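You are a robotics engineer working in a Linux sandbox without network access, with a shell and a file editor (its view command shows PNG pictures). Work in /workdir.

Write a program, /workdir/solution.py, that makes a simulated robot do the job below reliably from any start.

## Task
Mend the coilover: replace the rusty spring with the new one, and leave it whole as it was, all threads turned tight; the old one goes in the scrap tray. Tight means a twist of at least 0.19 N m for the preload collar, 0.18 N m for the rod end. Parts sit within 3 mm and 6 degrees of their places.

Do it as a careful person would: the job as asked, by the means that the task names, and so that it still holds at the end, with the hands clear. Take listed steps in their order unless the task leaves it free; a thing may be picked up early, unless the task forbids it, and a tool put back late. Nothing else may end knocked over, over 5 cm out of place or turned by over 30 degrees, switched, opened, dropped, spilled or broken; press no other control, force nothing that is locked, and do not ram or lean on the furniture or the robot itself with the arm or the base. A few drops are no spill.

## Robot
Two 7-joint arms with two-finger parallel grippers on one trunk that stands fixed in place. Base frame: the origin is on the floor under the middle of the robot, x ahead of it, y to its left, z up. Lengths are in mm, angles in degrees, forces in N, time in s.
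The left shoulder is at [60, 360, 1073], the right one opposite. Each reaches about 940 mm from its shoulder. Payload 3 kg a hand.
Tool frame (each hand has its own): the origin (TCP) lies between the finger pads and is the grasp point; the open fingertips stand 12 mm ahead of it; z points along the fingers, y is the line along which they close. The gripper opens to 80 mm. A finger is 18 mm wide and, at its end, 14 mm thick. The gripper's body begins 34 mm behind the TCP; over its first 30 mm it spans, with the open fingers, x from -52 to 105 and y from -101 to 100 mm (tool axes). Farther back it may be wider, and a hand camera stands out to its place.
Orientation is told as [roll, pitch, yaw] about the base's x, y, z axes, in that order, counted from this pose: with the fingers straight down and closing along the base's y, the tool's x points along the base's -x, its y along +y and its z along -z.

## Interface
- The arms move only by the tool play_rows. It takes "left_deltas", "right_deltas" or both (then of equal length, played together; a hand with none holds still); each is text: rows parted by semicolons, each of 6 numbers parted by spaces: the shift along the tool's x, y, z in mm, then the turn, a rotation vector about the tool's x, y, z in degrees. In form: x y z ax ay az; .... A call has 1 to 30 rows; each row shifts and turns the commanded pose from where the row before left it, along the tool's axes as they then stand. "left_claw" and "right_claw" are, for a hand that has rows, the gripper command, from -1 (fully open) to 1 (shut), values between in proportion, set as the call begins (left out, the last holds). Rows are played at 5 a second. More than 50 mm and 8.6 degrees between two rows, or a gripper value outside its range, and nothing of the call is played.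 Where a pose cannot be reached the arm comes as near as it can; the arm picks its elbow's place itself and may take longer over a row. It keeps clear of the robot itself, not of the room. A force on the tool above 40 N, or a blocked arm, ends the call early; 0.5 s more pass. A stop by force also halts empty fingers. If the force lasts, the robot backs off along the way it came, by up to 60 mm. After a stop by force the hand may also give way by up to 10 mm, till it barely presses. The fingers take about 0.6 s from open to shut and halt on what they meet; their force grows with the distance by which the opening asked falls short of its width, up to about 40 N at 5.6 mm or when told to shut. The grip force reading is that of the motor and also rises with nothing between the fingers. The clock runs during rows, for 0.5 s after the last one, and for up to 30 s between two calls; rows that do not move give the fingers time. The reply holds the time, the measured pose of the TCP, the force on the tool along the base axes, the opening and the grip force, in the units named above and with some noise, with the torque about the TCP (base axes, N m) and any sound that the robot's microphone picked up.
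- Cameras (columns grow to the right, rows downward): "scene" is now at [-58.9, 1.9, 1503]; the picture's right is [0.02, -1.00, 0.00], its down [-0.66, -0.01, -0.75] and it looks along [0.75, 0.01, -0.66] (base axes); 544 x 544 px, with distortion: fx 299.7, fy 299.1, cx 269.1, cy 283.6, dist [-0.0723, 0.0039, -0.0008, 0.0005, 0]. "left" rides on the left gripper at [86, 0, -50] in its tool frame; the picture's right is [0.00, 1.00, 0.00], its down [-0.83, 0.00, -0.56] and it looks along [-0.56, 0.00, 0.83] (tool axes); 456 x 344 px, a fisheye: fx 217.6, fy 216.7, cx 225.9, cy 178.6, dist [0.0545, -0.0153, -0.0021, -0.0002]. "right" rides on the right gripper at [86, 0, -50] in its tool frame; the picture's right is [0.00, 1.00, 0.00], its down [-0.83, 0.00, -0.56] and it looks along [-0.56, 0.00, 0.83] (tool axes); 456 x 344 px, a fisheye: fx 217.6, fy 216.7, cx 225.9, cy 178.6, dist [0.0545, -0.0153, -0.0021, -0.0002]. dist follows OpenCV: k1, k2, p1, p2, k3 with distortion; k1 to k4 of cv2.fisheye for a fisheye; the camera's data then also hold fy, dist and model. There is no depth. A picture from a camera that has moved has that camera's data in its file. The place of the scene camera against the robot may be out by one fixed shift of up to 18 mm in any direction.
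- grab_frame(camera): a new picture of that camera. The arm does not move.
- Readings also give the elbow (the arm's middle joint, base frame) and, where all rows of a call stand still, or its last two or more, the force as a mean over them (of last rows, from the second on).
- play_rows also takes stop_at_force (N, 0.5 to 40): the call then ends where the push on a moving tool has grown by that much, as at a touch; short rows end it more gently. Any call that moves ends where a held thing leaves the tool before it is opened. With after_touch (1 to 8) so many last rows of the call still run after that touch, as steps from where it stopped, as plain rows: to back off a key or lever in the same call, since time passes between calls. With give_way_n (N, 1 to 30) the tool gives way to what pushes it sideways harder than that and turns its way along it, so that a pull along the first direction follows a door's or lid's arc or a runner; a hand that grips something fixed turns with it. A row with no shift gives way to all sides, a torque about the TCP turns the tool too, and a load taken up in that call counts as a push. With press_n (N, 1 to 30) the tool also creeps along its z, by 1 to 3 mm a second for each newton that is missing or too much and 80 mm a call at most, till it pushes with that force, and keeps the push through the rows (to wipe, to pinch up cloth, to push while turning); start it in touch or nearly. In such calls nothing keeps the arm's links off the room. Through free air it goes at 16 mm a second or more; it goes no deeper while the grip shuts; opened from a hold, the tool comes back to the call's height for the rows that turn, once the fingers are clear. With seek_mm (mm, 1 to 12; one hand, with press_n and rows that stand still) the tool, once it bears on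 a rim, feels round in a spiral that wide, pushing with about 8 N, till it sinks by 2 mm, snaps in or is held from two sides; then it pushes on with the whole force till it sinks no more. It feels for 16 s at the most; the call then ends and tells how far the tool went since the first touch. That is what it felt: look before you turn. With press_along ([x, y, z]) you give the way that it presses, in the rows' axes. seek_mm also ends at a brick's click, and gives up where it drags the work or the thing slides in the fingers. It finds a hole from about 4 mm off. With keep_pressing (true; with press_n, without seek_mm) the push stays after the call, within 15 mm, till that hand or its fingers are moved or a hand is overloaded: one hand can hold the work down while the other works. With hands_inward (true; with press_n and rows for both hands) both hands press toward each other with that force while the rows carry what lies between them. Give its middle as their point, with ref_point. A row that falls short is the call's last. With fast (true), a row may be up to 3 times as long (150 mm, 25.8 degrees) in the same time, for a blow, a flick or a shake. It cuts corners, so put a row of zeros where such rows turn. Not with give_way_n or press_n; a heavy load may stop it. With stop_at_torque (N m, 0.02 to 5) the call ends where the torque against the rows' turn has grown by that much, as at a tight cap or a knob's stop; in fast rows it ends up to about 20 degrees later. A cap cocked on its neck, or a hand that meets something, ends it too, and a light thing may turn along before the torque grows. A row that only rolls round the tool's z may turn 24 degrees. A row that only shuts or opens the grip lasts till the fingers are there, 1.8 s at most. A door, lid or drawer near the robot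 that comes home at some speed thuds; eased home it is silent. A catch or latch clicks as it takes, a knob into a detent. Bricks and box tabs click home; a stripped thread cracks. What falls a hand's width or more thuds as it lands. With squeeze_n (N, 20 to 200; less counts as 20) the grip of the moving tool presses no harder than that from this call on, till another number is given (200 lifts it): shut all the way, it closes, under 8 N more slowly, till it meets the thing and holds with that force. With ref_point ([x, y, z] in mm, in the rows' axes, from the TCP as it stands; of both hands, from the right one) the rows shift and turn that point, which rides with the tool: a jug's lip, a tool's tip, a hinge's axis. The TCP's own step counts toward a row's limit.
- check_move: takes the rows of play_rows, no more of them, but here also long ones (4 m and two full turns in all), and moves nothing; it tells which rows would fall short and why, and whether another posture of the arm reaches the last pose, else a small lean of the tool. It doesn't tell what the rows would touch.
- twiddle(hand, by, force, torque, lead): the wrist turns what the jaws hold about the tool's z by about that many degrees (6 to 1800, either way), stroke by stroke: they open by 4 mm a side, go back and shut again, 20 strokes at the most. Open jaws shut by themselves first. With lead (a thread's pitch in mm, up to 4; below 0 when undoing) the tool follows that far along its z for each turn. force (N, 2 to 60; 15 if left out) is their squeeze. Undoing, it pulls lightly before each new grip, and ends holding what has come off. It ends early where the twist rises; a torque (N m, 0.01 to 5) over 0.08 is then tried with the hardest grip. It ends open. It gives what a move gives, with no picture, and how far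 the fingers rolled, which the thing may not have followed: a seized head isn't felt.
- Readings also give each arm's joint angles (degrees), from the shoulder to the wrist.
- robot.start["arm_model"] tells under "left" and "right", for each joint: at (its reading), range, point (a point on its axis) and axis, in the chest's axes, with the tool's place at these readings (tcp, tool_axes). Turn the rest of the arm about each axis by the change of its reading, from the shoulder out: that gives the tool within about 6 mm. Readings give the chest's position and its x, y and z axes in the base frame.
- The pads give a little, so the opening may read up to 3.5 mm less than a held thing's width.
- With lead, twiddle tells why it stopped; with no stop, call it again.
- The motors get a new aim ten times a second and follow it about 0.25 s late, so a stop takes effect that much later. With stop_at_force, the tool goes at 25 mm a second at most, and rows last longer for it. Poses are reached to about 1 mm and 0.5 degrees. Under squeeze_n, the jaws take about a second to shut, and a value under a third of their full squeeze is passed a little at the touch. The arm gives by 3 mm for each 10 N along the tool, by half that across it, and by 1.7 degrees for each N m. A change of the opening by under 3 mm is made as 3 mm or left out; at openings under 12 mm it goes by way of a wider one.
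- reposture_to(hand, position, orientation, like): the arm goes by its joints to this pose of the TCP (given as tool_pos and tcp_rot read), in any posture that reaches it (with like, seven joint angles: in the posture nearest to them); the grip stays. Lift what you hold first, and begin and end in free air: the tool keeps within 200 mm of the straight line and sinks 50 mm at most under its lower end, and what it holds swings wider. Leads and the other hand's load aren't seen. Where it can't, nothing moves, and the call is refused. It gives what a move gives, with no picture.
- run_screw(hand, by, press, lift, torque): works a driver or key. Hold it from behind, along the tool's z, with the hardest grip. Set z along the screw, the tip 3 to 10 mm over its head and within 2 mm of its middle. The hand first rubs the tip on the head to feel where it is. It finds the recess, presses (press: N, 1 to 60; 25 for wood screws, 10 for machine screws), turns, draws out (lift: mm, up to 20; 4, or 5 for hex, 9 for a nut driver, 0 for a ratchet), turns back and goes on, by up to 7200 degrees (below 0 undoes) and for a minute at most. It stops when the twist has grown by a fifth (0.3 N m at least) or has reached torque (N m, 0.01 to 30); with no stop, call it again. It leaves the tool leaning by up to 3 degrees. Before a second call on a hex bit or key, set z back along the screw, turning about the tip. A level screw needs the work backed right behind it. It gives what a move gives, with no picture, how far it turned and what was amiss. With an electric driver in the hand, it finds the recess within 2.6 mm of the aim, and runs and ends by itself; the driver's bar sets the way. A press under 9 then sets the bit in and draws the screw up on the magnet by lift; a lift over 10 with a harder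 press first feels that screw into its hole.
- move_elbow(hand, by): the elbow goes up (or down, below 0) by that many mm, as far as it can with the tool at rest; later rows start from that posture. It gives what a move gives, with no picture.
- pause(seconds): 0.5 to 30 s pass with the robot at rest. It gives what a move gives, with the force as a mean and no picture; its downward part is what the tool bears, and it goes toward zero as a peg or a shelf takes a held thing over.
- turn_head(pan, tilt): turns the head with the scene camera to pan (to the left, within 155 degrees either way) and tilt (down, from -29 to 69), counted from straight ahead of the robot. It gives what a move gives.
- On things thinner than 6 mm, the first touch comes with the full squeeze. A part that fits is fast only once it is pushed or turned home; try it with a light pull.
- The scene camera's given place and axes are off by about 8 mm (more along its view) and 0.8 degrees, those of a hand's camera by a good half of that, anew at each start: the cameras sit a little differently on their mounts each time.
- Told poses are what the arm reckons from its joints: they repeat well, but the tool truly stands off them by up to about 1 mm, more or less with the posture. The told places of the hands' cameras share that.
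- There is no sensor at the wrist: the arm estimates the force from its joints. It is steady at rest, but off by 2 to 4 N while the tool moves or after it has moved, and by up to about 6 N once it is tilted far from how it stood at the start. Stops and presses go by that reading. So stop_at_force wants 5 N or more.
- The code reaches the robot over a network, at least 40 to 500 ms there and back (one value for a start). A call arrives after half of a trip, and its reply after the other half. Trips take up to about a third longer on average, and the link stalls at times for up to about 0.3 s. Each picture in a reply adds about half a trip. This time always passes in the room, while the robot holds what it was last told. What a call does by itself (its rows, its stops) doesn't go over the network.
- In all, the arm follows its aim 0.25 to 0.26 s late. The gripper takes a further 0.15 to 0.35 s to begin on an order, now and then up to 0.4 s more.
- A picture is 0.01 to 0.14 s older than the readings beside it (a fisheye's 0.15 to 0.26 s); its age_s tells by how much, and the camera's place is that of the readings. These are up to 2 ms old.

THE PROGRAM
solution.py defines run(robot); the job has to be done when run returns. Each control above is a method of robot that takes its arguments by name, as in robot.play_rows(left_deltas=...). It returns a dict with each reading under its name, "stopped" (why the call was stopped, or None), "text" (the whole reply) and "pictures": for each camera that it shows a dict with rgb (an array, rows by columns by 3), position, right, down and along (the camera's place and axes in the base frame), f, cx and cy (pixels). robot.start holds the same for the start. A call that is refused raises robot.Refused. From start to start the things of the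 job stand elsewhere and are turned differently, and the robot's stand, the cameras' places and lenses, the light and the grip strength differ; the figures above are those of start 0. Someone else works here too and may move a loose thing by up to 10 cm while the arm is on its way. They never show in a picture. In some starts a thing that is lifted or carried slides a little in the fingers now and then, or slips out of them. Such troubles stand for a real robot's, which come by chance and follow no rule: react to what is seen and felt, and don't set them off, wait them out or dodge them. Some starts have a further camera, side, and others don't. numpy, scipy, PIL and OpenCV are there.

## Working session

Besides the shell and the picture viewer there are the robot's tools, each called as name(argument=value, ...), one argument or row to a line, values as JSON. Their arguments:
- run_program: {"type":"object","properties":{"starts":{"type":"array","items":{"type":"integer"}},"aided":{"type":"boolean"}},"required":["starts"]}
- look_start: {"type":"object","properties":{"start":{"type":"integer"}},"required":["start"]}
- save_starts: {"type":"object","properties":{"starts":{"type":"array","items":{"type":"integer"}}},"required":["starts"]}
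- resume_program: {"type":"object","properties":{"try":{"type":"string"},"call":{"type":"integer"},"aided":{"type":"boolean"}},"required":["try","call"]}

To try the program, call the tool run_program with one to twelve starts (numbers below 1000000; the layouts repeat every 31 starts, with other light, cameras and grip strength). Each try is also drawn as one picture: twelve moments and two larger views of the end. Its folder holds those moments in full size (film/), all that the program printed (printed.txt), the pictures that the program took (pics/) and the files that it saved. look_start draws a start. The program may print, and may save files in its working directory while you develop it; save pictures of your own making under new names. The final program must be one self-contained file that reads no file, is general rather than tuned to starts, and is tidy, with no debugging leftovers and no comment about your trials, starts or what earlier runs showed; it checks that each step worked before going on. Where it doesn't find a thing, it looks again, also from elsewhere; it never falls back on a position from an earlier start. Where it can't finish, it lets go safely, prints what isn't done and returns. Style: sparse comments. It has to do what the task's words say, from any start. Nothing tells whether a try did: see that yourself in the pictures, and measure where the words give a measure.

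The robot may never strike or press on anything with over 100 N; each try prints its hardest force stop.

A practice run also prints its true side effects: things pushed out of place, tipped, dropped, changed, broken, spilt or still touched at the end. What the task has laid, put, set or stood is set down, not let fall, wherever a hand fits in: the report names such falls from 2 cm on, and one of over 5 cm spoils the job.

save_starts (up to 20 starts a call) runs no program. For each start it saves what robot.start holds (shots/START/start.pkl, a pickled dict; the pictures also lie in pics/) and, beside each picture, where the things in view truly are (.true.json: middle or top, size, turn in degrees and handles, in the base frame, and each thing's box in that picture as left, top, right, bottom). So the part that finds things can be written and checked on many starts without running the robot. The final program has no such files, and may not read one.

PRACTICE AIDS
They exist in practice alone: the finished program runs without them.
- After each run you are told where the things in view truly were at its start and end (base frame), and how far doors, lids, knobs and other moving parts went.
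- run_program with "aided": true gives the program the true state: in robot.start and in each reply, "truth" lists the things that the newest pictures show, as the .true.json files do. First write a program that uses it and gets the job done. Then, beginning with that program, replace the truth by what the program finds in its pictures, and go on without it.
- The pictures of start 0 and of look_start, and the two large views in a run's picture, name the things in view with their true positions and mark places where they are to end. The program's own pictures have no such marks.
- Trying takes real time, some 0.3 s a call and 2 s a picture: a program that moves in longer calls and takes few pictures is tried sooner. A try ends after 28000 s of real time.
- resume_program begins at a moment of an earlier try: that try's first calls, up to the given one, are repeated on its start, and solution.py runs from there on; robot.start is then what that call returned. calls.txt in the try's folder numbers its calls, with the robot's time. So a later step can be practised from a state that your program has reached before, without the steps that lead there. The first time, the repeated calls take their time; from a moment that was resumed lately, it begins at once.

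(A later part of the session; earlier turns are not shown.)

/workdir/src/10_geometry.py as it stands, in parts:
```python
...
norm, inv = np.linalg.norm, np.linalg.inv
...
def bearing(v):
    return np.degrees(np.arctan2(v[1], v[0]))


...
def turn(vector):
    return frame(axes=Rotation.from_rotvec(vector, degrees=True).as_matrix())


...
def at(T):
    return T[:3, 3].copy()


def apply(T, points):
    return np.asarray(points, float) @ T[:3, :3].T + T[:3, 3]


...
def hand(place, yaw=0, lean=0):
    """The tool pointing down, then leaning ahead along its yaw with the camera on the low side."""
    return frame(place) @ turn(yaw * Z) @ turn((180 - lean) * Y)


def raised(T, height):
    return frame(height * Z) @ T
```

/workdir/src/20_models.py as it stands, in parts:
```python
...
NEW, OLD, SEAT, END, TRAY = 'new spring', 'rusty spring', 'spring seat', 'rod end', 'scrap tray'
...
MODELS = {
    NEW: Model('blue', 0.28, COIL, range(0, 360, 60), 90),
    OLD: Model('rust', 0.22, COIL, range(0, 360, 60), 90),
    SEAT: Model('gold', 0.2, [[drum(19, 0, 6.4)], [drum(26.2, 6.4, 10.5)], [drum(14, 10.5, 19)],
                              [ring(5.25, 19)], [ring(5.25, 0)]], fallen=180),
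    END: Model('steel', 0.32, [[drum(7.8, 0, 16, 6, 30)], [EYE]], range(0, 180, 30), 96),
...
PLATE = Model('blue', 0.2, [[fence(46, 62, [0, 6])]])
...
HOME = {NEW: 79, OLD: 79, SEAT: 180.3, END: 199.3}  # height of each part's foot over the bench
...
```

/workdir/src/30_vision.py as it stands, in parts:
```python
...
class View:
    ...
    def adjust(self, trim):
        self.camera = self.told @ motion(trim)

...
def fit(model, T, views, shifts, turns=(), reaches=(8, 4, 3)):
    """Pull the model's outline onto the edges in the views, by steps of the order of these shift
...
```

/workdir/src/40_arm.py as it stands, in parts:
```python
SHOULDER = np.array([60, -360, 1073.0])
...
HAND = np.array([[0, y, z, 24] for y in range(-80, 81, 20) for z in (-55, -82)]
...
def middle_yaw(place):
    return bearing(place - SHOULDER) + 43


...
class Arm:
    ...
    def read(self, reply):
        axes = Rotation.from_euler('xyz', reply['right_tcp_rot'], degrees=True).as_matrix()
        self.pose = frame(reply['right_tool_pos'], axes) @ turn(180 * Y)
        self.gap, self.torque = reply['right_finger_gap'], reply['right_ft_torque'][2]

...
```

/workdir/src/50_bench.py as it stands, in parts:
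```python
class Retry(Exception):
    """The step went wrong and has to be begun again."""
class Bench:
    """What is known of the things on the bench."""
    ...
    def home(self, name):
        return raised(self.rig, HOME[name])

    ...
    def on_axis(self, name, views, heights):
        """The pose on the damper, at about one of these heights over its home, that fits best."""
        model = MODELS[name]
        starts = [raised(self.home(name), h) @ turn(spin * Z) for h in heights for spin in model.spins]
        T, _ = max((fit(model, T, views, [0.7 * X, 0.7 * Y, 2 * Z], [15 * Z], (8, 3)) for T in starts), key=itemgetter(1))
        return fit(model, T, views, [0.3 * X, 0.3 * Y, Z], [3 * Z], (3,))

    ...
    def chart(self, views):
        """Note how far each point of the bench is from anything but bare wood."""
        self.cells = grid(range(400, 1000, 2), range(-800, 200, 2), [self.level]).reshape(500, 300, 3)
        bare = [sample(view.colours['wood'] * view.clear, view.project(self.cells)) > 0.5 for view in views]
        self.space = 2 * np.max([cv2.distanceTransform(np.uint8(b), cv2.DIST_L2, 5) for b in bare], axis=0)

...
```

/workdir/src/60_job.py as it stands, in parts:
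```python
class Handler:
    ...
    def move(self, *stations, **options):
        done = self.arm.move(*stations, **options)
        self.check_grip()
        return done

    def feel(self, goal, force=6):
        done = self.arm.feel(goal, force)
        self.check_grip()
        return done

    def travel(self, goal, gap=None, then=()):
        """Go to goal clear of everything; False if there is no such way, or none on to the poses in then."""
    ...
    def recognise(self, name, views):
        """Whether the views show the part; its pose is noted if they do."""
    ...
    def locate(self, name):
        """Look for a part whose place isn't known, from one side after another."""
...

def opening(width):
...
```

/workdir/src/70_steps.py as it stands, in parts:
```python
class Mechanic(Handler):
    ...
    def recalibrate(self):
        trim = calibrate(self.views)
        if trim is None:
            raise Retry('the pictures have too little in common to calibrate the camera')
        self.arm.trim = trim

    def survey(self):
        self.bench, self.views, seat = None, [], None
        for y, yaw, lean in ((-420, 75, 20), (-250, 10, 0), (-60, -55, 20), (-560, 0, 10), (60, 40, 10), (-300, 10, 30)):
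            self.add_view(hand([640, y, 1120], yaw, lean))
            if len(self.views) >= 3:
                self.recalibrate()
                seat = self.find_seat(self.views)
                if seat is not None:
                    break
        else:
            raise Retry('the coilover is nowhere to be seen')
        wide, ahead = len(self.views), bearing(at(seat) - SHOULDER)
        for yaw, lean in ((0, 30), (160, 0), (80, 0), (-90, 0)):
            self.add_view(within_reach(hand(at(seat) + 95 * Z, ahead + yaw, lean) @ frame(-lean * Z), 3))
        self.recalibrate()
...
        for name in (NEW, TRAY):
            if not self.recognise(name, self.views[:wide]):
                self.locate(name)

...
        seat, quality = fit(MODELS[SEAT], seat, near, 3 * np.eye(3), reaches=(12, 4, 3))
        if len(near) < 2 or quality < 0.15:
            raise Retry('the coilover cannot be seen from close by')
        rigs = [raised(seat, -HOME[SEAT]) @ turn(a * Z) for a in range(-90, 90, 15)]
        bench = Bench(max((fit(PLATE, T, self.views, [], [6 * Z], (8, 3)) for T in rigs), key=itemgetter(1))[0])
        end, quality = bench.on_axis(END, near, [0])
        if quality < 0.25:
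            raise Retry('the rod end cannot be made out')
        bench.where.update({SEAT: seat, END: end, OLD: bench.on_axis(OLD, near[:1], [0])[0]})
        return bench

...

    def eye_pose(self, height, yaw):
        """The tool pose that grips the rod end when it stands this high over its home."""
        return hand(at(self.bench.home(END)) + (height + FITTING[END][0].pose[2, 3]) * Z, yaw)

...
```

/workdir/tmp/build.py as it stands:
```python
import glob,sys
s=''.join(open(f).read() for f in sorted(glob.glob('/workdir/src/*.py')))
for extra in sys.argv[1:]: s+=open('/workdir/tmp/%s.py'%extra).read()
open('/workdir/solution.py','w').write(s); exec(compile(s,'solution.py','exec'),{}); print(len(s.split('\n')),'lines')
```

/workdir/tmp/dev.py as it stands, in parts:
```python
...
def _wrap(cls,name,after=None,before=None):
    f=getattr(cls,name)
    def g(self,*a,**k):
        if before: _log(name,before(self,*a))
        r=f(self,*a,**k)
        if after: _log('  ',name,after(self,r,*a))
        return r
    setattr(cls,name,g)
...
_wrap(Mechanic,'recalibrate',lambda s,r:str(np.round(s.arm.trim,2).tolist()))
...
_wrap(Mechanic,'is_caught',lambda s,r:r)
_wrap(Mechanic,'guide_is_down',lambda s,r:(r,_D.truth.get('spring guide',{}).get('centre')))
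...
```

```bash
cd /workdir && python3 - <<'E'
import re
p='src/60_job.py'; s=open(p).read()
s=s.replace("""def opening(width):
    return min(width + 28, 80)
""","""def opening(width):
    return 44 if width < 30 else 80
""")
open(p,'w').write(s)
p='src/70_steps.py'; s=open(p).read()
old=s[s.index("        self.recalibrate()\n        near = self.views[wide:]"):s.index("    def eye_pose")]
new='''        self.recalibrate()
        self.bench = self.lay_out(seat, self.views[wide:])
        error = self.feel_height()
        self.arm.trim[:3] -= error * (inv(self.views[0].told) @ self.views[0].tool)[:3, 2]
        for view in self.views:
            view.adjust(self.arm.trim)
        self.bench = self.lay_out(raised(self.bench.where[SEAT], error), self.views[wide:])
        self.heading = bearing(self.bench.where[END][:, 0])
        self.bench.chart(self.views)
        for name in (NEW, TRAY):
            if not self.recognise(name, self.views[:wide]):
                self.locate(name)

    def lay_out(self, seat, near):
        seat, quality = fit(MODELS[SEAT], seat, near, 3 * np.eye(3), reaches=(12, 4, 3))
        if len(near) < 2 or quality < 0.15:
            raise Retry('the coilover cannot be seen from close by')
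        rigs = [raised(seat, -HOME[SEAT]) @ turn(a * Z) for a in range(-90, 90, 15)]
        bench = Bench(max((fit(PLATE, T, self.views, [], [6 * Z], (8, 3)) for T in rigs), key=itemgetter(1))[0])
        end, quality = bench.on_axis(END, near, [0])
        if quality < 0.25:
            raise Retry('the rod end cannot be made out')
        bench.where.update({SEAT: seat, END: end, OLD: bench.on_axis(OLD, near[:1], [0])[0]})
        return bench

    def feel_height(self):
        """Touch the rod end's top; how much higher it is than the pictures tell."""
        top = hand(apply(self.bench.home(END), 2 * MODELS[END].middle) + FINGERTIP * Z, middle_yaw(at(self.bench.rig)) - 110)
        if not self.travel(raised(top, 14), 0) or self.feel(raised(top, -8)):
            raise Retry('the rod end cannot be felt')
        error = self.arm.pose[2, 3] - top[2, 3]
        self.move(raised(self.arm.pose, 25))
        return error

'''
s=s.replace(old,new)
open(p,'w').write(s)
p='src/40_arm.py'; s=open(p).read()
s=s.replace("REACH, TWIST = 713, 155","REACH, TWIST, FINGERTIP = 713, 155, 12.5")
open(p,'w').write(s)
p='tmp/dev.py'; s=open(p).read()
s=s.replace("_wrap(Mechanic,'is_caught'","_wrap(Mechanic,'feel_height',lambda s,r:'%.1f'%r)\n_wrap(Mechanic,'is_caught'")
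open(p,'w').write(s)
E
python3 tmp/build.py dev x_tight; sed -n 22,112p runs/015_start2/log.txt | cut -c1-200
```

```text
1275 lines
[ 22    34]    on_bench scrap tray q 0.45 [821.4  86.5 756.5] yaw -180 tilt 0 ERR [-0.6  1.5 -3.5] (yaw -90 tilt 0)
[ 22    34] =====STEP remove_end
[ 24    46]      . [806.8, -129.4, 1007.2] [0.0, 0.0, -90.8] F [0.0, -0.5, 0.0] Tz -0.14 gap 40.0 q [ 19  53  -4  47   3  80 107]
[ 25    46]    look 008_confirm
[ 25    46]    on_axis rod end q 0.44 [ 807.1 -129.5  958.3] yaw 89 tilt 0 ERR [-0.9  0.5 -1.7] (yaw -90 tilt 0)
[ 26    48]      . [807.1, -129.7, 993.1] [0.0, 0.0, -90.8] F [0.1, -0.8, 0.7] Tz -0.13 gap 40.0 q [ 19  52  -4  50   3  78 107]
[ 27    51]      . [807.0, -129.8, 969.4] [0.0, 0.0, -90.8] F [0.3, 0.4, -0.1] Tz 0.13 gap 40.0 q [ 18  53  -1  52   1  75 108]
[ 28    52]      . [807.2, -129.8, 969.5] [0.0, 0.0, -90.7] F [0.4, -0.1, 0.1] Tz 0.14 gap 11.1 q [ 18  53  -1  52   1  75 108]
[ 29    55]      . [807.3, -129.3, 970.5] [0.3, 0.3, 179.4] F [1.8, 0.5, -0.9] Tz -0.18 gap 11.1 q [   1   57   34   52  -29   78 -152]
[ 30    57]      . [806.2, -129.4, 969.3] [-0.2, -0.3, 179.3] F [0.6, -0.2, -0.5] Tz -0.2 gap 40.0 q [   0   57   34   51  -28   78 -152]
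[ 31    59]      . [806.6, -129.9, 969.4] [0.4, 0.2, -0.8] F [0.2, -0.2, -0.6] Tz 0.03 gap 40.0 q [12 53 11 52 -8 75 21]
[ 32    60]      . [806.5, -129.9, 969.2] [0.3, 0.2, -0.5] F [-0.5, -0.3, 0.4] Tz -0.02 gap 11.1 q [12 53 11 53 -8 75 21]
[ 33    62]      . [807.1, -130.0, 970.1] [-0.1, 0.0, 179.2] F [2.0, -1.0, 0.8] Tz -0.05 gap 11.1 q [  -1   58   36   51  -31   78 -152]
[ 34    64]      . [806.4, -129.7, 969.2] [0.1, -0.4, 179.7] F [0.1, 0.4, 1.2] Tz -0.13 gap 40.0 q [   0   58   36   51  -31   79 -152]
[ 35    66]      . [806.5, -129.2, 969.6] [0.2, 0.1, -0.6] F [1.0, -0.6, -0.9] Tz -0.23 gap 40.0 q [12 53 10 52 -8 75 21]
[ 36    67]      . [806.4, -129.6, 969.6] [0.2, 0.1, -0.4] F [0.7, -0.3, -0.4] Tz -0.24 gap 11.1 q [12 53 10 53 -8 75 20]
[ 37    70]      . [806.7, -129.2, 970.6] [0.1, -0.1, 179.6] F [1.9, -1.5, 0.2] Tz 0.02 gap 11.1 q [   0   58   36   51  -30   78 -152]
[ 38    71]      . [806.7, -129.2, 970.6] [0.0, -0.1, 179.5] F [-0.2, -1.5, 0.6] Tz -0.03 gap 40.0 q [   0   58   36   51  -30   78 -152]
[ 39    73]      . [806.7, -129.8, 969.7] [0.2, 0.1, -1.2] F [0.1, 0.2, -1.2] Tz -0.12 gap 40.0 q [ 10  53  13  52 -10  75  22]
[ 40    74]      . [806.9, -129.9, 970.2] [0.1, 0.0, -0.9] F [0.5, 0.3, -0.6] Tz -0.17 gap 11.1 q [ 10  53  13  52 -10  75  22]
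[ 41    76]      . [807.2, -129.6, 970.8] [0.0, 0.1, 179.6] F [2.7, -0.8, -0.4] Tz -0.23 gap 11.1 q [   0   58   35   51  -30   78 -152]
[ 42    78]      . [806.5, -129.5, 971.7] [0.0, -0.4, 179.0] F [-0.2, -0.8, -0.7] Tz -0.29 gap 40.0 q [   0   58   35   51  -29   79 -152]
[ 43    80]      . [806.6, -129.6, 971.9] [0.3, 0.2, -1.2] F [0.8, 0.2, 0.6] Tz 0.04 gap 40.0 q [11 53 12 52 -9 75 22]
[ 44    82]      . [806.4, -129.8, 971.6] [0.2, 0.2, -0.9] F [1.0, -1.1, 0.6] Tz 0.01 gap 11.1 q [ 11  53  12  52 -10  76  21]
[ 45    84]      . [807.1, -129.8, 972.2] [-0.2, -0.1, 179.2] F [2.3, -1.0, 0.9] Tz -0.19 gap 11.1 q [   0   57   34   51  -29   78 -152]
[ 46    85]      . [806.3, -129.5, 971.9] [-0.2, -0.2, 179.1] F [0.1, 0.2, 0.6] Tz -0.12 gap 40.0 q [   0   57   34   51  -29   78 -152]
[ 47    87]      . [806.0, -129.6, 972.3] [-0.2, 0.0, -1.2] F [-0.3, -0.3, 0.4] Tz -0.12 gap 40.0 q [12 53 11 52 -9 75 22]
[ 48    88]      . [806.0, -129.4, 972.2] [-0.2, 0.0, -0.9] F [-0.2, -1.1, 0.3] Tz -0.16 gap 11.1 q [12 53 11 52 -9 75 21]
[ 49    91]      . [806.9, -129.6, 973.2] [0.1, 0.1, 179.3] F [1.2, 0.8, -0.6] Tz -0.14 gap 11.1 q [   0   58   36   51  -31   79 -152]
[ 50    92]      . [805.9, -129.4, 972.0] [0.1, -0.5, 179.3] F [-0.1, 0.1, 0.5] Tz -0.09 gap 40.0 q [   0   58   36   50  -30   79 -152]
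[ 51    95]      . [806.2, -129.7, 972.0] [0.1, 0.2, -1.0] F [0.9, -0.4, 0.4] Tz 0.1 gap 40.0 q [12 53 10 52 -8 75 21]
[ 52    96]      . [806.1, -129.7, 972.0] [0.1, 0.2, -0.7] F [0.2, -0.6, 0.9] Tz 0.1 gap 11.1 q [12 53 10 52 -8 75 21]
[ 53    98]      . [806.5, -129.4, 972.9] [0.1, 0.0, 179.5] F [0.8, -0.2, 0.3] Tz -0.15 gap 11.1 q [   0   57   35   51  -30   78 -152]
[ 54   100]      . [807.4, -129.5, 972.9] [-0.4, -0.3, 178.9] F [-0.9, -0.6, -0.7] Tz -0.13 gap 40.0 q [   0   58   35   50  -29   79 -152]
[ 55   102]      . [807.1, -129.1, 973.2] [0.2, 0.3, -1.1] F [0.3, 0.2, 0.7] Tz -0.15 gap 40.0 q [ 11  54  12  51 -10  76  22]
[ 56   103]      . [806.9, -129.3, 973.4] [0.2, 0.4, -0.9] F [0.1, 0.4, -0.3] Tz -0.21 gap 11.1 q [ 11  54  12  51 -10  76  21]
[ 57   105]      . [807.7, -129.4, 973.8] [0.1, 0.0, 179.3] F [1.3, -0.8, 0.3] Tz 0.09 gap 11.1 q [   1   58   34   50  -29   79 -152]
[ 58   106]      . [806.3, -129.6, 974.1] [-0.3, -0.2, 179.2] F [-0.5, -0.4, -0.7] Tz -0.03 gap 40.0 q [   0   57   34   51  -28   78 -152]
[ 59   109]      . [806.7, -129.4, 973.0] [0.1, 0.6, -1.3] F [0.8, -0.6, 0.1] Tz -0.09 gap 40.0 q [12 54 11 51 -9 76 22]
[ 60   110]      . [806.6, -129.3, 973.5] [0.1, 0.5, -1.0] F [-0.4, -0.7, 0.3] Tz -0.1 gap 11.1 q [12 54 11 51 -9 76 21]
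[ 61   112]      . [806.9, -130.2, 974.2] [-0.1, 0.0, 179.4] F [2.3, -0.4, 1.0] Tz -0.14 gap 11.1 q [  -1   58   37   51  -31   79 -152]
[ 62   112]    look 009_is_caught
[ 63   114]      . [807.1, -129.5, 977.5] [-0.1, -0.2, 179.2] F [1.3, -0.3, -9.1] Tz -0.08 gap 11.1 q [   0   58   37   50  -31   80 -152]
[ 64   114]    look 010_is_caught
[ 65   116]      . [807.3, -129.6, 974.0] [-0.2, -0.3, 179.2] F [1.0, 0.1, -2.6] Tz -0.13 gap 11.1 q [   0   58   37   50  -31   80 -152]
[ 65   116]    is_caught True
[ 66   117]      . [806.3, -129.4, 974.8] [-0.2, -0.1, 179.2] F [-0.6, -0.1, -0.2] Tz -0.12 gap 40.0 q [  -1   58   37   51  -31   79 -152]
[ 67   119]      . [805.3, -129.4, 974.6] [0.3, -0.1, -1.0] F [1.0, 0.1, 0.0] Tz -0.06 gap 40.0 q [12 52 10 53 -8 75 21]
[ 68   121]      . [805.8, -129.7, 974.8] [0.3, -0.1, -0.7] F [0.2, 0.4, 0.7] Tz -0.04 gap 11.1 q [12 52 10 53 -8 75 21]
[ 69   123]      . [806.8, -129.5, 975.4] [0.1, 0.3, 179.4] F [1.3, 0.6, -0.1] Tz -0.03 gap 11.1 q [   0   57   36   52  -30   78 -152]
[ 70   123]    look 011_is_caught
[ 71   125]      . [806.8, -129.4, 978.7] [0.1, 0.1, 179.2] F [0.8, -0.3, -9.5] Tz -0.08 gap 11.1 q [   0   57   35   51  -30   79 -152]
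[ 72   125]    look 012_is_caught
[ 73   126]      . [806.1, -129.3, 975.6] [0.1, 0.3, 179.2] F [1.2, -0.1, -1.9] Tz 0.0 gap 11.1 q [   0   57   35   52  -30   78 -152]
[ 73   126]    is_caught True
[ 74   127]      . [807.1, -130.4, 975.4] [-0.3, -0.2, 179.6] F [0.5, 0.5, -0.7] Tz -0.03 gap 40.0 q [   0   58   36   51  -30   79 -152]
[ 75   130]      . [806.9, -129.7, 974.7] [0.5, 0.1, -0.8] F [0.2, -0.8, 0.1] Tz -0.08 gap 40.0 q [ 10  53  13  52 -10  76  21]
[ 76   131]      . [806.7, -130.2, 974.7] [0.4, 0.1, -0.4] F [0.7, -0.1, -0.2] Tz -0.1 gap 11.1 q [ 10  53  13  52 -10  76  21]
[ 77   133]      . [807.7, -129.7, 975.3] [0.1, -0.1, 179.4] F [2.5, -1.3, 0.2] Tz 0.05 gap 11.1 q [   1   58   34   50  -29   79 -152]
[ 78   133]    look 013_is_caught
[ 79   135]      . [807.5, -129.7, 978.7] [0.0, -0.2, 179.3] F [1.3, -1.3, -8.6] Tz 0.1 gap 11.1 q [   1   58   34   50  -29   80 -153]
[ 80   135]    look 014_is_caught
[ 81   136]      . [807.4, -129.9, 975.3] [0.0, -0.3, 179.3] F [2.0, -0.2, -2.4] Tz 0.06 gap 11.1 q [   1   58   34   50  -29   80 -153]
[ 81   136]    is_caught True
[ 82   137]      . [806.3, -129.2, 976.4] [0.0, -0.1, 179.8] F [1.0, -0.2, -0.3] Tz 0.07 gap 40.0 q [   0   57   35   51  -29   79 -153]
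[ 83   140]      . [806.6, -129.9, 975.7] [0.3, -0.2, -1.0] F [-0.1, 0.0, -0.1] Tz 0.0 gap 40.0 q [11 53 11 53 -9 75 21]
[ 84   141]      . [806.6, -129.4, 975.7] [0.2, -0.2, -0.3] F [-0.5, -1.3, -0.4] Tz -0.02 gap 11.1 q [11 53 11 53 -9 75 21]
[ 85   143]      . [806.6, -129.6, 976.4] [-0.2, 0.0, 179.6] F [1.0, -0.2, -0.1] Tz -0.12 gap 11.1 q [  -1   58   37   51  -31   79 -152]
[ 86   143]    look 015_is_caught
[ 87   145]      . [806.5, -130.1, 982.2] [-0.3, 0.0, 179.5] F [0.0, 0.3, -2.2] Tz -0.14 gap 11.1 q [  -1   57   37   50  -31   80 -152]
[ 88   145]    look 016_is_caught
[ 88   145]    is_caught False
[ 89   145]    look 017_remove_end
[ 89   145]    gauge q 0.43 [-0.6 -0.2 31. ] turn [0.  0.1 0. ] [ 805.9 -129.8  972.6] yaw 179 tilt 0 ERR [-0.1  0.2 -1.4] (yaw -1 tilt 0)
[ 90   147]      . [806.3, -129.2, 987.4] [-0.3, 0.0, 179.5] F [0.8, 0.0, -2.2] Tz -0.19 gap 11.1 q [   0   57   37   50  -30   80 -152]
[ 90   147]    free_spot [ 680. -320.  737.]
[ 92   154]      . [680.8, -321.0, 792.5] [-0.1, 0.1, 0.3] F [0.7, -1.1, -0.6] Tz -0.04 gap 11.1 q [ -6  37  10 110 -11  34  10]
[ 93   154]    look 018_has_slid
[ 93   154]    gauge q 0.53 [ 0.4  0.5 31.6] turn [-0.   0.8  0. ] [ 680.7 -320.5  782.3] yaw 0 tilt 1 ERR [-0.3  0.5 -1.7] (yaw -180 tilt 0)
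[ 93   154]    has_slid True hold [ 0.4  0.5 31.6] [ 680.7 -320.5  782.3] yaw 0 tilt 1 ERR [-0.3  0.5 -1.7] (yaw -180 tilt 0)
[ 95   156]      . [679.4, -320.1, 793.9] [-0.1, -0.9, -0.2] F [0.7, 0.0, -1.4] Tz -0.01 gap 11.1 q [ -6  37  10 111 -11  32  11]
[ 96   156]    look 019_has_slid
[ 96   156]    gauge q 0.58 [ 0.6  0.7 31.8] turn [-0.   0.4 -0. ] [ 679.4 -319.4  783.5] yaw -0 tilt 0 ERR [-0.6  0.6 -2.5] (yaw 180 tilt 1)
[ 96   156]    has_slid False hold [ 0.4  0.5 31.6] [ 679.5 -319.6  783.7] yaw -0 tilt 0 ERR [-0.5  0.4 -2.3] (yaw 180 tilt 1)
[ 97   158]      . [680.3, -319.5, 769.7] [-0.1, -0.9, -0.1] F [0.7, -0.4, 0.0] Tz 0.06 gap 11.1 q [ -5  40   9 110 -12  30  12] stopped in row 9 (right hand): the force on the tool changed by as much
[ 97   158]    lower 1.1
[ 98   158]    look 020_has_slid
[ 98   158]    gauge q 0.54 [ 1.   0.8 31.8] turn [-0.  1. -0.] [ 680.2 -318.8  759.3] yaw -0 tilt 1 ERR [-0.8  0.2 -1.7] (yaw 180 tilt 0)
[ 98   158]    has_slid False hold [ 0.4  0.5 31.6] [ 680.4 -319.   759.5] yaw -0 tilt 0 ERR [-0.6 -0.  -1.5] (yaw 180 tilt 0)
[ 99   160]      . [680.3, -320.2, 769.6] [-0.1, -0.9, -0.1] F [0.5, 0.6, 0.7] Tz 0.08 gap 40.0 q [ -6  40   9 110 -12  30  12]
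[100   162]      . [680.2, -320.1, 809.4] [-0.1, -0.9, -0.1] F [-0.3, 0.7, -1.0] Tz -0.25 gap 40.0 q [ -6  35  10 111 -10  34  11]
```

run_program(
  starts=[2],
  aided=true,
)

```text
start 2: the program ran to its end; ended at 487 s after 353 calls; force stops 0; side effects: none; picture: runs/016_start2/film.png
truly, at the start (base frame, mm): damper middle [808.0, -130.0, 850.0], turned -90.0 degrees; spring guide middle [808.0, -130.0, 822.0], turned -89.0 degrees; bump stop middle [808.0, -130.0, 893.0], turned -90.0 degrees; spring middle [652.0, -166.0, 793.0], turned -59.0 degrees; top spring seat middle [808.0, -130.0, 929.0], turned -90.0 degrees; preload collar middle [808.0, -130.0, 810.0], turned -90.0 degrees; rod end middle [808.0, -130.0, 960.0], turned -90.0 degrees; rusty spring middle [808.0, -130.0, 872.0], turned -90.0 degrees; scrap top [822.0, 85.0, 744.0], turned -90.0 degrees
truly, at the end (base frame, mm): damper middle [808.0, -130.0, 850.0], turned -93.0 degrees; spring guide middle [808.0, -130.0, 822.0], turned -93.0 degrees; bump stop middle [808.0, -131.0, 893.0], turned -96.0 degrees; spring middle [809.0, -130.0, 872.0], turned -58.0 degrees; top spring seat middle [808.0, -130.0, 929.0], turned -87.0 degrees; preload collar middle [808.0, -130.0, 810.0], turned -93.0 degrees; rod end middle [808.0, -130.0, 960.0], turned 27.0 degrees; rusty spring middle [813.0, 67.0, 797.0], turned -102.0 degrees; scrap top [822.0, 85.0, 744.0], turned -90.0 degrees; scrap tray middle [822.0, 85.0, 760.0], turned -90.0 degrees; peg board middle [793.0, -420.0, 749.0], turned -90.0 degrees; leaflet middle [1150.0, 62.0, 873.0], turned -93.0 degrees
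The coilover is mended.
```

```bash
cd /workdir && grep -v '\]      \.' runs/016_start2/log.txt | grep -v ' look ' | cut -c1-190 | head -190
```

```text
[  1     3] =====STEP survey
[ 10    14]    recalibrate [0.53, -2.4, -0.69, -0.13, 0.19, -0.06]
[ 22    34]    recalibrate [0.43, -2.47, -1.7, -0.14, 0.15, 0.02]
[ 22    34]    on_axis rod end q 0.50 [ 807.  -129.6  958.5] yaw 90 tilt 0 ERR [-1.   0.4 -1.5] (yaw -90 tilt 0)
[ 22    34]    on_axis rusty spring q 0.15 [ 806.7 -129.7  865.5] yaw 122 tilt 0 ERR [-1.3  0.3 -6.5] (yaw -90 tilt 0)
[ 26    43]    feel_height 1.6
[ 26    43]    on_axis rod end q 0.49 [ 806.9 -129.6  959.9] yaw 90 tilt 0 ERR [-1.1  0.4 -0.1] (yaw -90 tilt 0)
[ 26    43]    on_axis rusty spring q 0.17 [ 806.4 -129.8  866.4] yaw 122 tilt 0 ERR [-1.6  0.2 -5.6] (yaw -90 tilt 0)
[ 26    43]    on_bench new spring q 0.49 [ 650.8 -165.3  792.6] yaw -59 tilt 0 ERR [-1.2  0.7 -0.4] (yaw -59 tilt 0)
[ 26    43]    on_bench scrap tray q 0.44 [821.4  86.6 758.5] yaw -180 tilt 0 ERR [-0.6  1.6 -1.5] (yaw -90 tilt 0)
[ 26    43] =====STEP remove_end
[ 29    55]    on_axis rod end q 0.44 [ 807.2 -129.6  960.1] yaw 90 tilt 0 ERR [-0.8  0.4  0.1] (yaw -90 tilt 0)
[ 69   124]    is_caught True
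[ 77   134]    is_caught True
[ 85   145]    is_caught True
[ 92   154]    is_caught False
[ 93   154]    gauge q 0.41 [-1.  -0.2 30.3] turn [-0.  -1.3 -0. ] [ 805.9 -129.5  975. ] yaw 180 tilt 1 ERR [0.9 0.5 1. ] (yaw 0 tilt 0)
[ 94   156]    free_spot [ 680. -320.  739.]
[ 97   162]    gauge q 0.55 [-0.2  0.4 31. ] turn [-0.   0.9 -0. ] [ 679.5 -320.4  786.2] yaw 0 tilt 0 ERR [-1.5  0.6  0.2] (yaw -180 tilt 0)
[ 97   162]    has_slid True hold [-0.2  0.4 31. ] [ 679.5 -320.4  786.2] yaw 0 tilt 0 ERR [-1.5  0.6  0.2] (yaw -180 tilt 0)
[100   164]    gauge q 0.58 [-0.   0.6 31.1] turn [ 0.   0.3 -0. ] [ 680.4 -319.   785. ] yaw -0 tilt 0 ERR [-1.6  1.   0. ] (yaw 180 tilt 0)
[100   164]    has_slid False hold [-0.2  0.4 31. ] [ 680.4 -319.2  785.1] yaw -0 tilt 0 ERR [-1.6  0.8  0.1] (yaw 180 tilt 0)
[101   167]    lower 0.9
[102   167]    gauge q 0.54 [ 0.3  0.7 30.9] turn [ 0. -0.  0.] [ 679.6 -319.5  761.5] yaw -0 tilt 0 ERR [-1.4  0.5  0.5] (yaw 180 tilt 0)
[102   167]    has_slid False hold [-0.2  0.4 31. ] [ 680.1 -319.8  761.4] yaw -0 tilt 0 ERR [-0.9  0.2  0.4] (yaw 180 tilt 0)
[104   170] =====STEP remove_seat
[104   170]    free_spot [630.  20. 739.]
[106   173] close_on spring seat grasp [ 0.   0.  23.6] lean 0 twist -30
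[107   173]    on_axis spring seat q 0.35 [ 806.9 -129.   928.8] yaw 1 tilt 0 ERR [-1.1  1.  -0.2] (yaw -90 tilt 0)
[110   178]    on_axis spring seat q 0.50 [ 806.6 -129.2  928.9] yaw 2 tilt 0 ERR [-1.4  0.8 -0.1] (yaw -90 tilt 0)
[114   182]    gauge q 0.45 [-0.1  0.6 23.4] turn [ 0. -0.  0.] [ 806.5 -129.3  928.8] yaw 1 tilt 1 ERR [-0.5  0.7 -0.2] (yaw -89 tilt 0)
[118   188]    gauge q 0.59 [ 0.   0.9 23. ] turn [0.  0.3 0. ] [629.1  19.6 773.6] yaw -0 tilt 0 ERR [-0.9  0.6 -0.4] (yaw -91 tilt 1)
[118   188]    has_slid False hold [-0.1  0.6 23.4] [629.4  19.3 773.2] yaw -0 tilt 0 ERR [-0.6  0.3 -0.8] (yaw -91 tilt 1)
[119   190]    lower 0.2
[120   190]    gauge q 0.50 [ 0.1  0.8 23.2] turn [-0.  -0.5  0. ] [629.8  19.4 748.9] yaw -0 tilt 0 ERR [-1.2  0.4 -1.1] (yaw -83 tilt 0)
[120   190]    has_slid False hold [-0.1  0.6 23.4] [630.1  19.4 748.7] yaw -0 tilt 0 ERR [-0.9  0.4 -1.3] (yaw -83 tilt 0)
[122   194] =====STEP scrap_spring
[124   198] close_on rusty spring grasp [ 0.   6.7 98.8] lean 57 twist -28
[125   198]    on_axis rusty spring q 0.39 [ 806.5 -128.8  869.9] yaw -126 tilt 0 ERR [-0.5  1.2 -2.1] (yaw -90 tilt 0)
[128   202]    on_axis rusty spring q 0.36 [ 806.3 -129.1  872.9] yaw -65 tilt 0 ERR [-0.7  0.9  0.9] (yaw -90 tilt 0)
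[132   207]    gauge q 0.37 [80.   0.6 59.5] turn [1.5 0.5 0.6] [ 805.9 -128.6  872.8] yaw -67 tilt 1 ERR [-1.1  0.4 -0.2] (yaw -90 tilt 1)
[134   209]    guide_is_down (np.True_, [807.0, -130.0, 822.0])
[136   212]    guide_is_down (np.True_, [807.0, -130.0, 822.0])
[140   218]    gauge q 0.58 [79.7  0.1 60. ] turn [ 1.6 -0.6  1. ] [807.1  69.  820.8] yaw -92 tilt 1 ERR [-0.9  1.  -0.2] (yaw -113 tilt 1)
[140   218]    has_slid False hold [80.   0.6 59.5] [807.   69.4 820.7] yaw -90 tilt 0 ERR [-1.   1.4 -0.3] (yaw -113 tilt 1)
[141   218]    match scrap tray q 0.36 [825.3  86.  758.5] yaw -179 tilt 0 ERR [ 3.3  1.  -1.5] (yaw -90 tilt 0)
[144   220]    gauge q 0.58 [80.2  0.1 59.8] turn [ 3.6 -0.6  2.3] [811.5  66.7 820.7] yaw -94 tilt 1 ERR [-1.5  0.7 -0.3] (yaw -113 tilt 1)
[144   220]    has_slid True hold [80.2  0.1 59.8] [811.5  66.7 820.7] yaw -94 tilt 1 ERR [-1.5  0.7 -0.3] (yaw -113 tilt 1)
[147   222]    gauge q 0.59 [80.3  0.2 59.7] turn [3.3 0.  2.2] [811.7  67.6 820.2] yaw -94 tilt 0 ERR [-1.3  0.6  0.2] (yaw -109 tilt 0)
[147   222]    has_slid True hold [80.3  0.2 59.7] [811.7  67.6 820.2] yaw -94 tilt 0 ERR [-1.3  0.6  0.2] (yaw -109 tilt 0)
[150   224]    gauge q 0.61 [80.4  0.3 59.9] turn [ 2.3 -0.   1.6] [812.1  67.8 821. ] yaw -92 tilt 0 ERR [-0.9  0.8  0. ] (yaw -104 tilt 0)
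[150   224]    has_slid True hold [80.4  0.3 59.9] [812.1  67.8 821. ] yaw -92 tilt 0 ERR [-0.9  0.8  0. ] (yaw -104 tilt 0)
[153   226]    gauge q 0.59 [80.3  0.3 59.9] turn [ 1.8 -0.   1.1] [811.4  68.  820.2] yaw -92 tilt 0 ERR [-1.6  1.   0.2] (yaw -102 tilt 1)
[153   226]    has_slid False hold [80.4  0.3 59.9] [811.4  67.9 820.1] yaw -90 tilt 0 ERR [-1.6  0.9  0.1] (yaw -102 tilt 1)
[154   228]    lower 1.7
[155   228]    gauge q 0.47 [80.3  0.2 59.4] turn [-0.5  0.3 -0.4] [812.2  67.5 797.6] yaw -89 tilt 0 ERR [-0.8  0.5 -0.4] (yaw -102 tilt 0)
[155   228]    has_slid False hold [80.4  0.3 59.9] [812.2  67.7 797.2] yaw -90 tilt 0 ERR [-0.8  0.7 -0.8] (yaw -102 tilt 0)
[158   232]    match rusty spring q 0.46 [812.6  67.8 795.7] yaw -121 tilt 0 ERR [-0.4  0.8 -1.3] (yaw -102 tilt 0)
[158   232] =====STEP <lambda>
[160   235] close_on new spring grasp [ 0.  0. 93.] lean 35 twist -45
[161   235]    match new spring q 0.54 [ 651.  -165.1  792.6] yaw -60 tilt 0 ERR [-1.   0.9 -0.4] (yaw -59 tilt 0)
[164   240]    match new spring q 0.49 [ 651.3 -165.3  792.7] yaw -66 tilt 0 ERR [-0.7  0.7 -0.3] (yaw -59 tilt 0)
[168   244]    gauge q 0.50 [53.1  0.2 76.8] turn [ 0.7 -0.4  0.6] [ 651.1 -165.5  792.9] yaw -66 tilt 0 ERR [-0.9  0.5 -1.1] (yaw -59 tilt 0)
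[172   250]    gauge q 0.61 [53.3  0.3 77.3] turn [ 0.6 -0.1  0.7] [ 806.5 -129.3 1011.2] yaw -61 tilt 0 ERR [-0.5  0.7 -0.8] (yaw -53 tilt 0)
[172   250]    has_slid False hold [53.1  0.2 76.8] [ 806.6 -129.4 1011.7] yaw -60 tilt 0 ERR [-0.4  0.6 -0.3] (yaw -53 tilt 0)
[174   258]    lower 24.6
[175   258]    gauge q 0.46 [53.1  0.2 77.4] turn [0.7 0.1 0.8] [ 808.8 -128.1  896.1] yaw -61 tilt 0 ERR [-0.2  0.9 -0.9] (yaw -53 tilt 0)
[175   258]    has_slid False hold [53.1  0.2 76.8] [ 808.4 -128.4  896.6] yaw -60 tilt 0 ERR [-0.6  0.6 -0.4] (yaw -53 tilt 0)
[177   262]    lower -0.3
[180   265]    on_axis new spring q 0.43 [ 807.6 -128.1  871.4] yaw -61 tilt 0 ERR [-1.4  0.9 -0.6] (yaw -53 tilt 0)
[180   265] =====STEP <lambda>
[182   269] close_on spring seat grasp [ 0.   0.  23.6] lean 0 twist -47
[183   269]    match spring seat q 0.37 [630.5  20.2 748.5] yaw -0 tilt 0 ERR [-0.5  1.2 -0.5] (yaw -83 tilt 0)
[186   273]    match spring seat q 0.45 [630.2  19.8 748.6] yaw -1 tilt 0 ERR [-0.8  0.8 -0.4] (yaw -83 tilt 0)
[191   279]    gauge q 0.50 [ 0.6  0.6 24.4] turn [ 0.  -0.3  0. ] [630.   20.2 748.7] yaw -1 tilt 1 ERR [-1.   0.2 -1.3] (yaw -83 tilt 0)
[195   285]    gauge q 0.54 [ 0.7  1.  24. ] turn [-0.   0.6  0. ] [ 807.7 -129.2  966.8] yaw -0 tilt 1 ERR [-0.3  0.8 -0.2] (yaw -82 tilt 1)
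[195   285]    has_slid False hold [ 0.6  0.6 24.4] [ 807.9 -129.5  966.4] yaw -0 tilt 0 ERR [-0.1  0.5 -0.6] (yaw -82 tilt 1)
[197   290]    lower -0.3
[200   292]    on_axis spring seat q 0.43 [ 806.6 -128.9  928.8] yaw -1 tilt 0 ERR [-1.4  0.1 -0.2] (yaw -82 tilt 0)
[200   292] =====STEP start_end
[202   296] close_on rod end grasp [ 0.   0.  31.5] lean 0 twist -47
[203   296]    match rod end q 0.43 [ 680.9 -319.7  760.5] yaw -0 tilt 0 ERR [-0.1  0.3 -0.5] (yaw 180 tilt 0)
[206   301]    match rod end q 0.40 [ 681.3 -319.3  760.5] yaw 4 tilt 0 ERR [ 0.3  0.7 -0.5] (yaw 180 tilt 0)
[210   305]    gauge q 0.53 [ 1.3  0.5 32.1] turn [-0.   1.4 -0. ] [ 681.  -319.1  760.8] yaw 4 tilt 1 ERR [ 0.   0.9 -0.2] (yaw -176 tilt 0)
[214   311]    gauge q 0.61 [ 1.5  0.4 32. ] turn [0.  0.5 0. ] [ 806.6 -130.6  980.4] yaw -20 tilt 2 ERR [-0.4  0.4 -0.6] (yaw 160 tilt 0)
[214   311]    has_slid False hold [ 0.5  0.  32.4] [ 806.7 -131.1  980. ] yaw -20 tilt 0 ERR [-0.3 -0.1 -1. ] (yaw 160 tilt 0)
[217   314]    lower -0.2
[218   314]    gauge q 0.54 [ 1.2  0.6 32.1] turn [-0.  -0.4 -0. ] [ 807.  -128.6  967.4] yaw -20 tilt 1 ERR [-0.   0.4 -0.6] (yaw 160 tilt 0)
[218   314]    has_slid False hold [ 0.5  0.  32.4] [ 807.1 -129.2  967.1] yaw -20 tilt 0 ERR [ 0.1 -0.2 -0.9] (yaw 160 tilt 0)
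[224   321]    is_caught True
[226   324] =====STEP _tighten
[229   329]    on_axis rod end q 0.52 [ 807.1 -129.8  966.9] yaw 86 tilt 0 ERR [-0.9  1.2 -0.1] (yaw 85 tilt 0)
[232   336] TIGHT start 7.189353695372006 86.39839806663703
[273   410] TW cmd 80.0 wind 0.40 Tz -0.13 gap 11.1 h 0.92
[274   411] TW cmd 74.0 wind 0.30 Tz 0.01 gap 11.1 h 0.90
[275   412] TW cmd 68.0 wind 0.40 Tz -0.14 gap 11.1 h 0.88
[276   412] TW cmd 62.0 wind 0.30 Tz -0.21 gap 11.1 h 0.86
[277   413] TW cmd 56.0 wind 0.50 Tz -0.25 gap 11.1 h 0.84
[278   414] TW cmd 50.0 wind 0.30 Tz -0.26 gap 11.1 h 0.81
[279   415] TW cmd 44.0 wind 0.30 Tz -0.19 gap 11.1 h 0.79
[280   416] TW cmd 38.0 wind 0.20 Tz -0.22 gap 11.1 h 0.77
[281   417] TW cmd 32.0 wind 0.30 Tz -0.29 gap 11.1 h 0.75
[282   418] TW cmd 26.0 wind 0.10 Tz -0.32 gap 11.1 h 0.73
[283   418] TW cmd 20.0 wind 0.40 Tz -0.36 gap 11.1 h 0.71
[284   419] TW cmd 14.0 wind 0.20 Tz -0.30 gap 11.1 h 0.69
[285   420] TW cmd 8.0 wind 0.30 Tz -0.21 gap 11.1 h 0.67
[286   421] TW cmd 2.0 wind 0.20 Tz -0.14 gap 11.1 h 0.65
[287   422] TW cmd -4.0 wind 0.30 Tz -0.19 gap 11.1 h 0.63
[288   423] TW cmd -10.0 wind 0.20 Tz -0.06 gap 11.1 h 0.61
[289   424] TW cmd -16.0 wind 0.30 Tz -0.12 gap 11.1 h 0.59
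[290   424] TW cmd -22.0 wind 0.50 Tz -0.24 gap 11.1 h 0.56
[291   425] TW cmd -28.0 wind 0.20 Tz -0.13 gap 11.1 h 0.54
[292   426] TW cmd -34.0 wind 0.20 Tz -0.10 gap 11.1 h 0.52
[293   427] TW cmd -40.0 wind 0.20 Tz -0.11 gap 11.1 h 0.50
[294   428] TW cmd -46.0 wind 0.10 Tz 0.05 gap 11.1 h 0.48
[295   429] TW cmd -52.0 wind 0.30 Tz 0.06 gap 11.1 h 0.46
[296   430] TW cmd -58.0 wind 0.40 Tz 0.02 gap 11.1 h 0.44
[297   430] TW cmd -64.0 wind 0.30 Tz -0.13 gap 11.1 h 0.42
[298   432] TW cmd -70.0 wind 0.50 Tz -0.15 gap 11.1 h 0.40
[299   432] TW cmd -76.0 wind 0.20 Tz -0.04 gap 11.1 h 0.38
[300   433] TW cmd -82.0 wind 0.40 Tz 0.07 gap 11.1 h 0.36
[301   434] TW cmd -88.0 wind 0.20 Tz -0.06 gap 11.1 h 0.34
[302   435] TW cmd -94.0 wind 0.40 Tz -0.12 gap 11.1 h 0.31
[306   441] TW cmd 80.0 wind -0.10 Tz -0.04 gap 11.1 h 0.29
[307   442] TW cmd 74.0 wind 0.10 Tz -0.11 gap 11.1 h 0.27
[308   443] TW cmd 68.0 wind -0.20 Tz -0.14 gap 11.1 h 0.25
[309   444] TW cmd 62.0 wind 0.00 Tz -0.09 gap 11.1 h 0.23
[310   444] TW cmd 56.0 wind 0.00 Tz 0.05 gap 11.1 h 0.21
[311   445] TW cmd 50.0 wind 0.00 Tz -0.03 gap 11.1 h 0.19
[312   446] TW cmd 44.0 wind -0.20 Tz -0.14 gap 11.1 h 0.17
[313   447] TW cmd 38.0 wind -0.10 Tz -0.10 gap 11.1 h 0.15
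[314   448] TW cmd 32.0 wind -0.20 Tz -0.16 gap 11.1 h 0.13
[315   449] TW cmd 26.0 wind -0.10 Tz -0.08 gap 11.1 h 0.11
[316   450] TW cmd 20.0 wind -0.20 Tz -0.20 gap 11.1 h 0.09
[317   451] TW cmd 14.0 wind 0.00 Tz -0.20 gap 11.1 h 0.06
[318   452] TW cmd 8.0 wind -0.10 Tz -0.09 gap 11.1 h 0.04
[319   454] TW cmd 2.0 wind -0.30 Tz -0.14 gap 11.1 h 0.02
[320   455] TW cmd -4.0 wind -0.10 Tz -0.03 gap 11.1 h 0.00
[321   456] TW cmd -10.0 wind -0.10 Tz 0.02 gap 11.1 h -0.02
[322   457] TW cmd -16.0 wind 0.20 Tz 0.02 gap 11.1 h -0.04
[323   458] TW cmd -22.0 wind 0.10 Tz -0.14 gap 11.1 h -0.06
[324   458] TW cmd -28.0 wind -0.10 Tz -0.06 gap 11.1 h -0.08
[325   459] TW cmd -34.0 wind 0.10 Tz -0.07 gap 11.1 h -0.10
[326   460] TW cmd -40.0 wind 0.10 Tz -0.07 gap 11.1 h -0.12
[327   461] TW cmd -46.0 wind 0.20 Tz 0.15 gap 11.1 h -0.14
[328   462] TW cmd -52.0 wind 0.30 Tz 0.10 gap 11.1 h -0.16
[329   463] TW cmd -58.0 wind 0.20 Tz 0.17 gap 11.1 h -0.19
[330   464] TW cmd -64.0 wind 0.20 Tz 0.11 gap 11.1 h -0.21
[331   465] TW cmd -70.0 wind 0.20 Tz 0.04 gap 11.1 h -0.23
[332   466] TW cmd -76.0 wind 0.30 Tz -0.01 gap 11.1 h -0.25
[333   467] TW cmd -82.0 wind 0.20 Tz 0.02 gap 11.1 h -0.27
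[334   468] TW cmd -88.0 wind 0.40 Tz 0.18 gap 11.1 h -0.29
[335   468] TW cmd -94.0 wind 0.50 Tz 0.32 gap 11.1 h -0.31
[339   475] TW cmd 80.0 wind 0.10 Tz 0.44 gap 11.1 h -0.33
[340   476] TW cmd 74.0 wind 0.20 Tz 0.42 gap 11.1 h -0.35
[341   477] TW cmd 68.0 wind 0.10 Tz 0.41 gap 11.1 h -0.37
[342   478] TW cmd 62.0 wind 0.30 Tz 0.33 gap 11.1 h -0.39
[343   479] TW cmd 56.0 wind 0.20 Tz 0.43 gap 11.1 h -0.41
[344   480] TW cmd 50.0 wind 0.30 Tz 0.48 gap 11.1 h -0.44
[345   480] TW cmd 44.0 wind 0.50 Tz 0.62 gap 11.1 h -0.46
[346   481] TW cmd 38.0 wind 0.60 Tz 0.63 gap 11.3 h -0.48
[347   482] TW cmd 32.0 wind 0.50 Tz 0.79 gap 11.6 h -0.50
[348   483] TW cmd 26.0 wind 0.40 Tz 0.72 gap 12.0 h -0.52
[349   484] TW cmd 20.0 wind 0.50 Tz 0.70 gap 12.5 h -0.54
[350   484] {'name': 'rod end', 'centre': [807.0, -130.0, 960.0], 'size': [26.0, 16.0, 43.0], 'yaw': 27.0, 'tilt': 0, 'foot_top_z': [938.0, 981.0]} {'name': 'damper', 'centre': [808.0, -130.
[353   487]    on_axis rod end q 0.40 [ 806.5 -129.7  963.4] yaw 28 tilt 0 ERR [-1.5  0.3  3.4] (yaw 27 tilt 0)
[353   487] >>> The coilover is mended.
[353   487] END cpu 21
```

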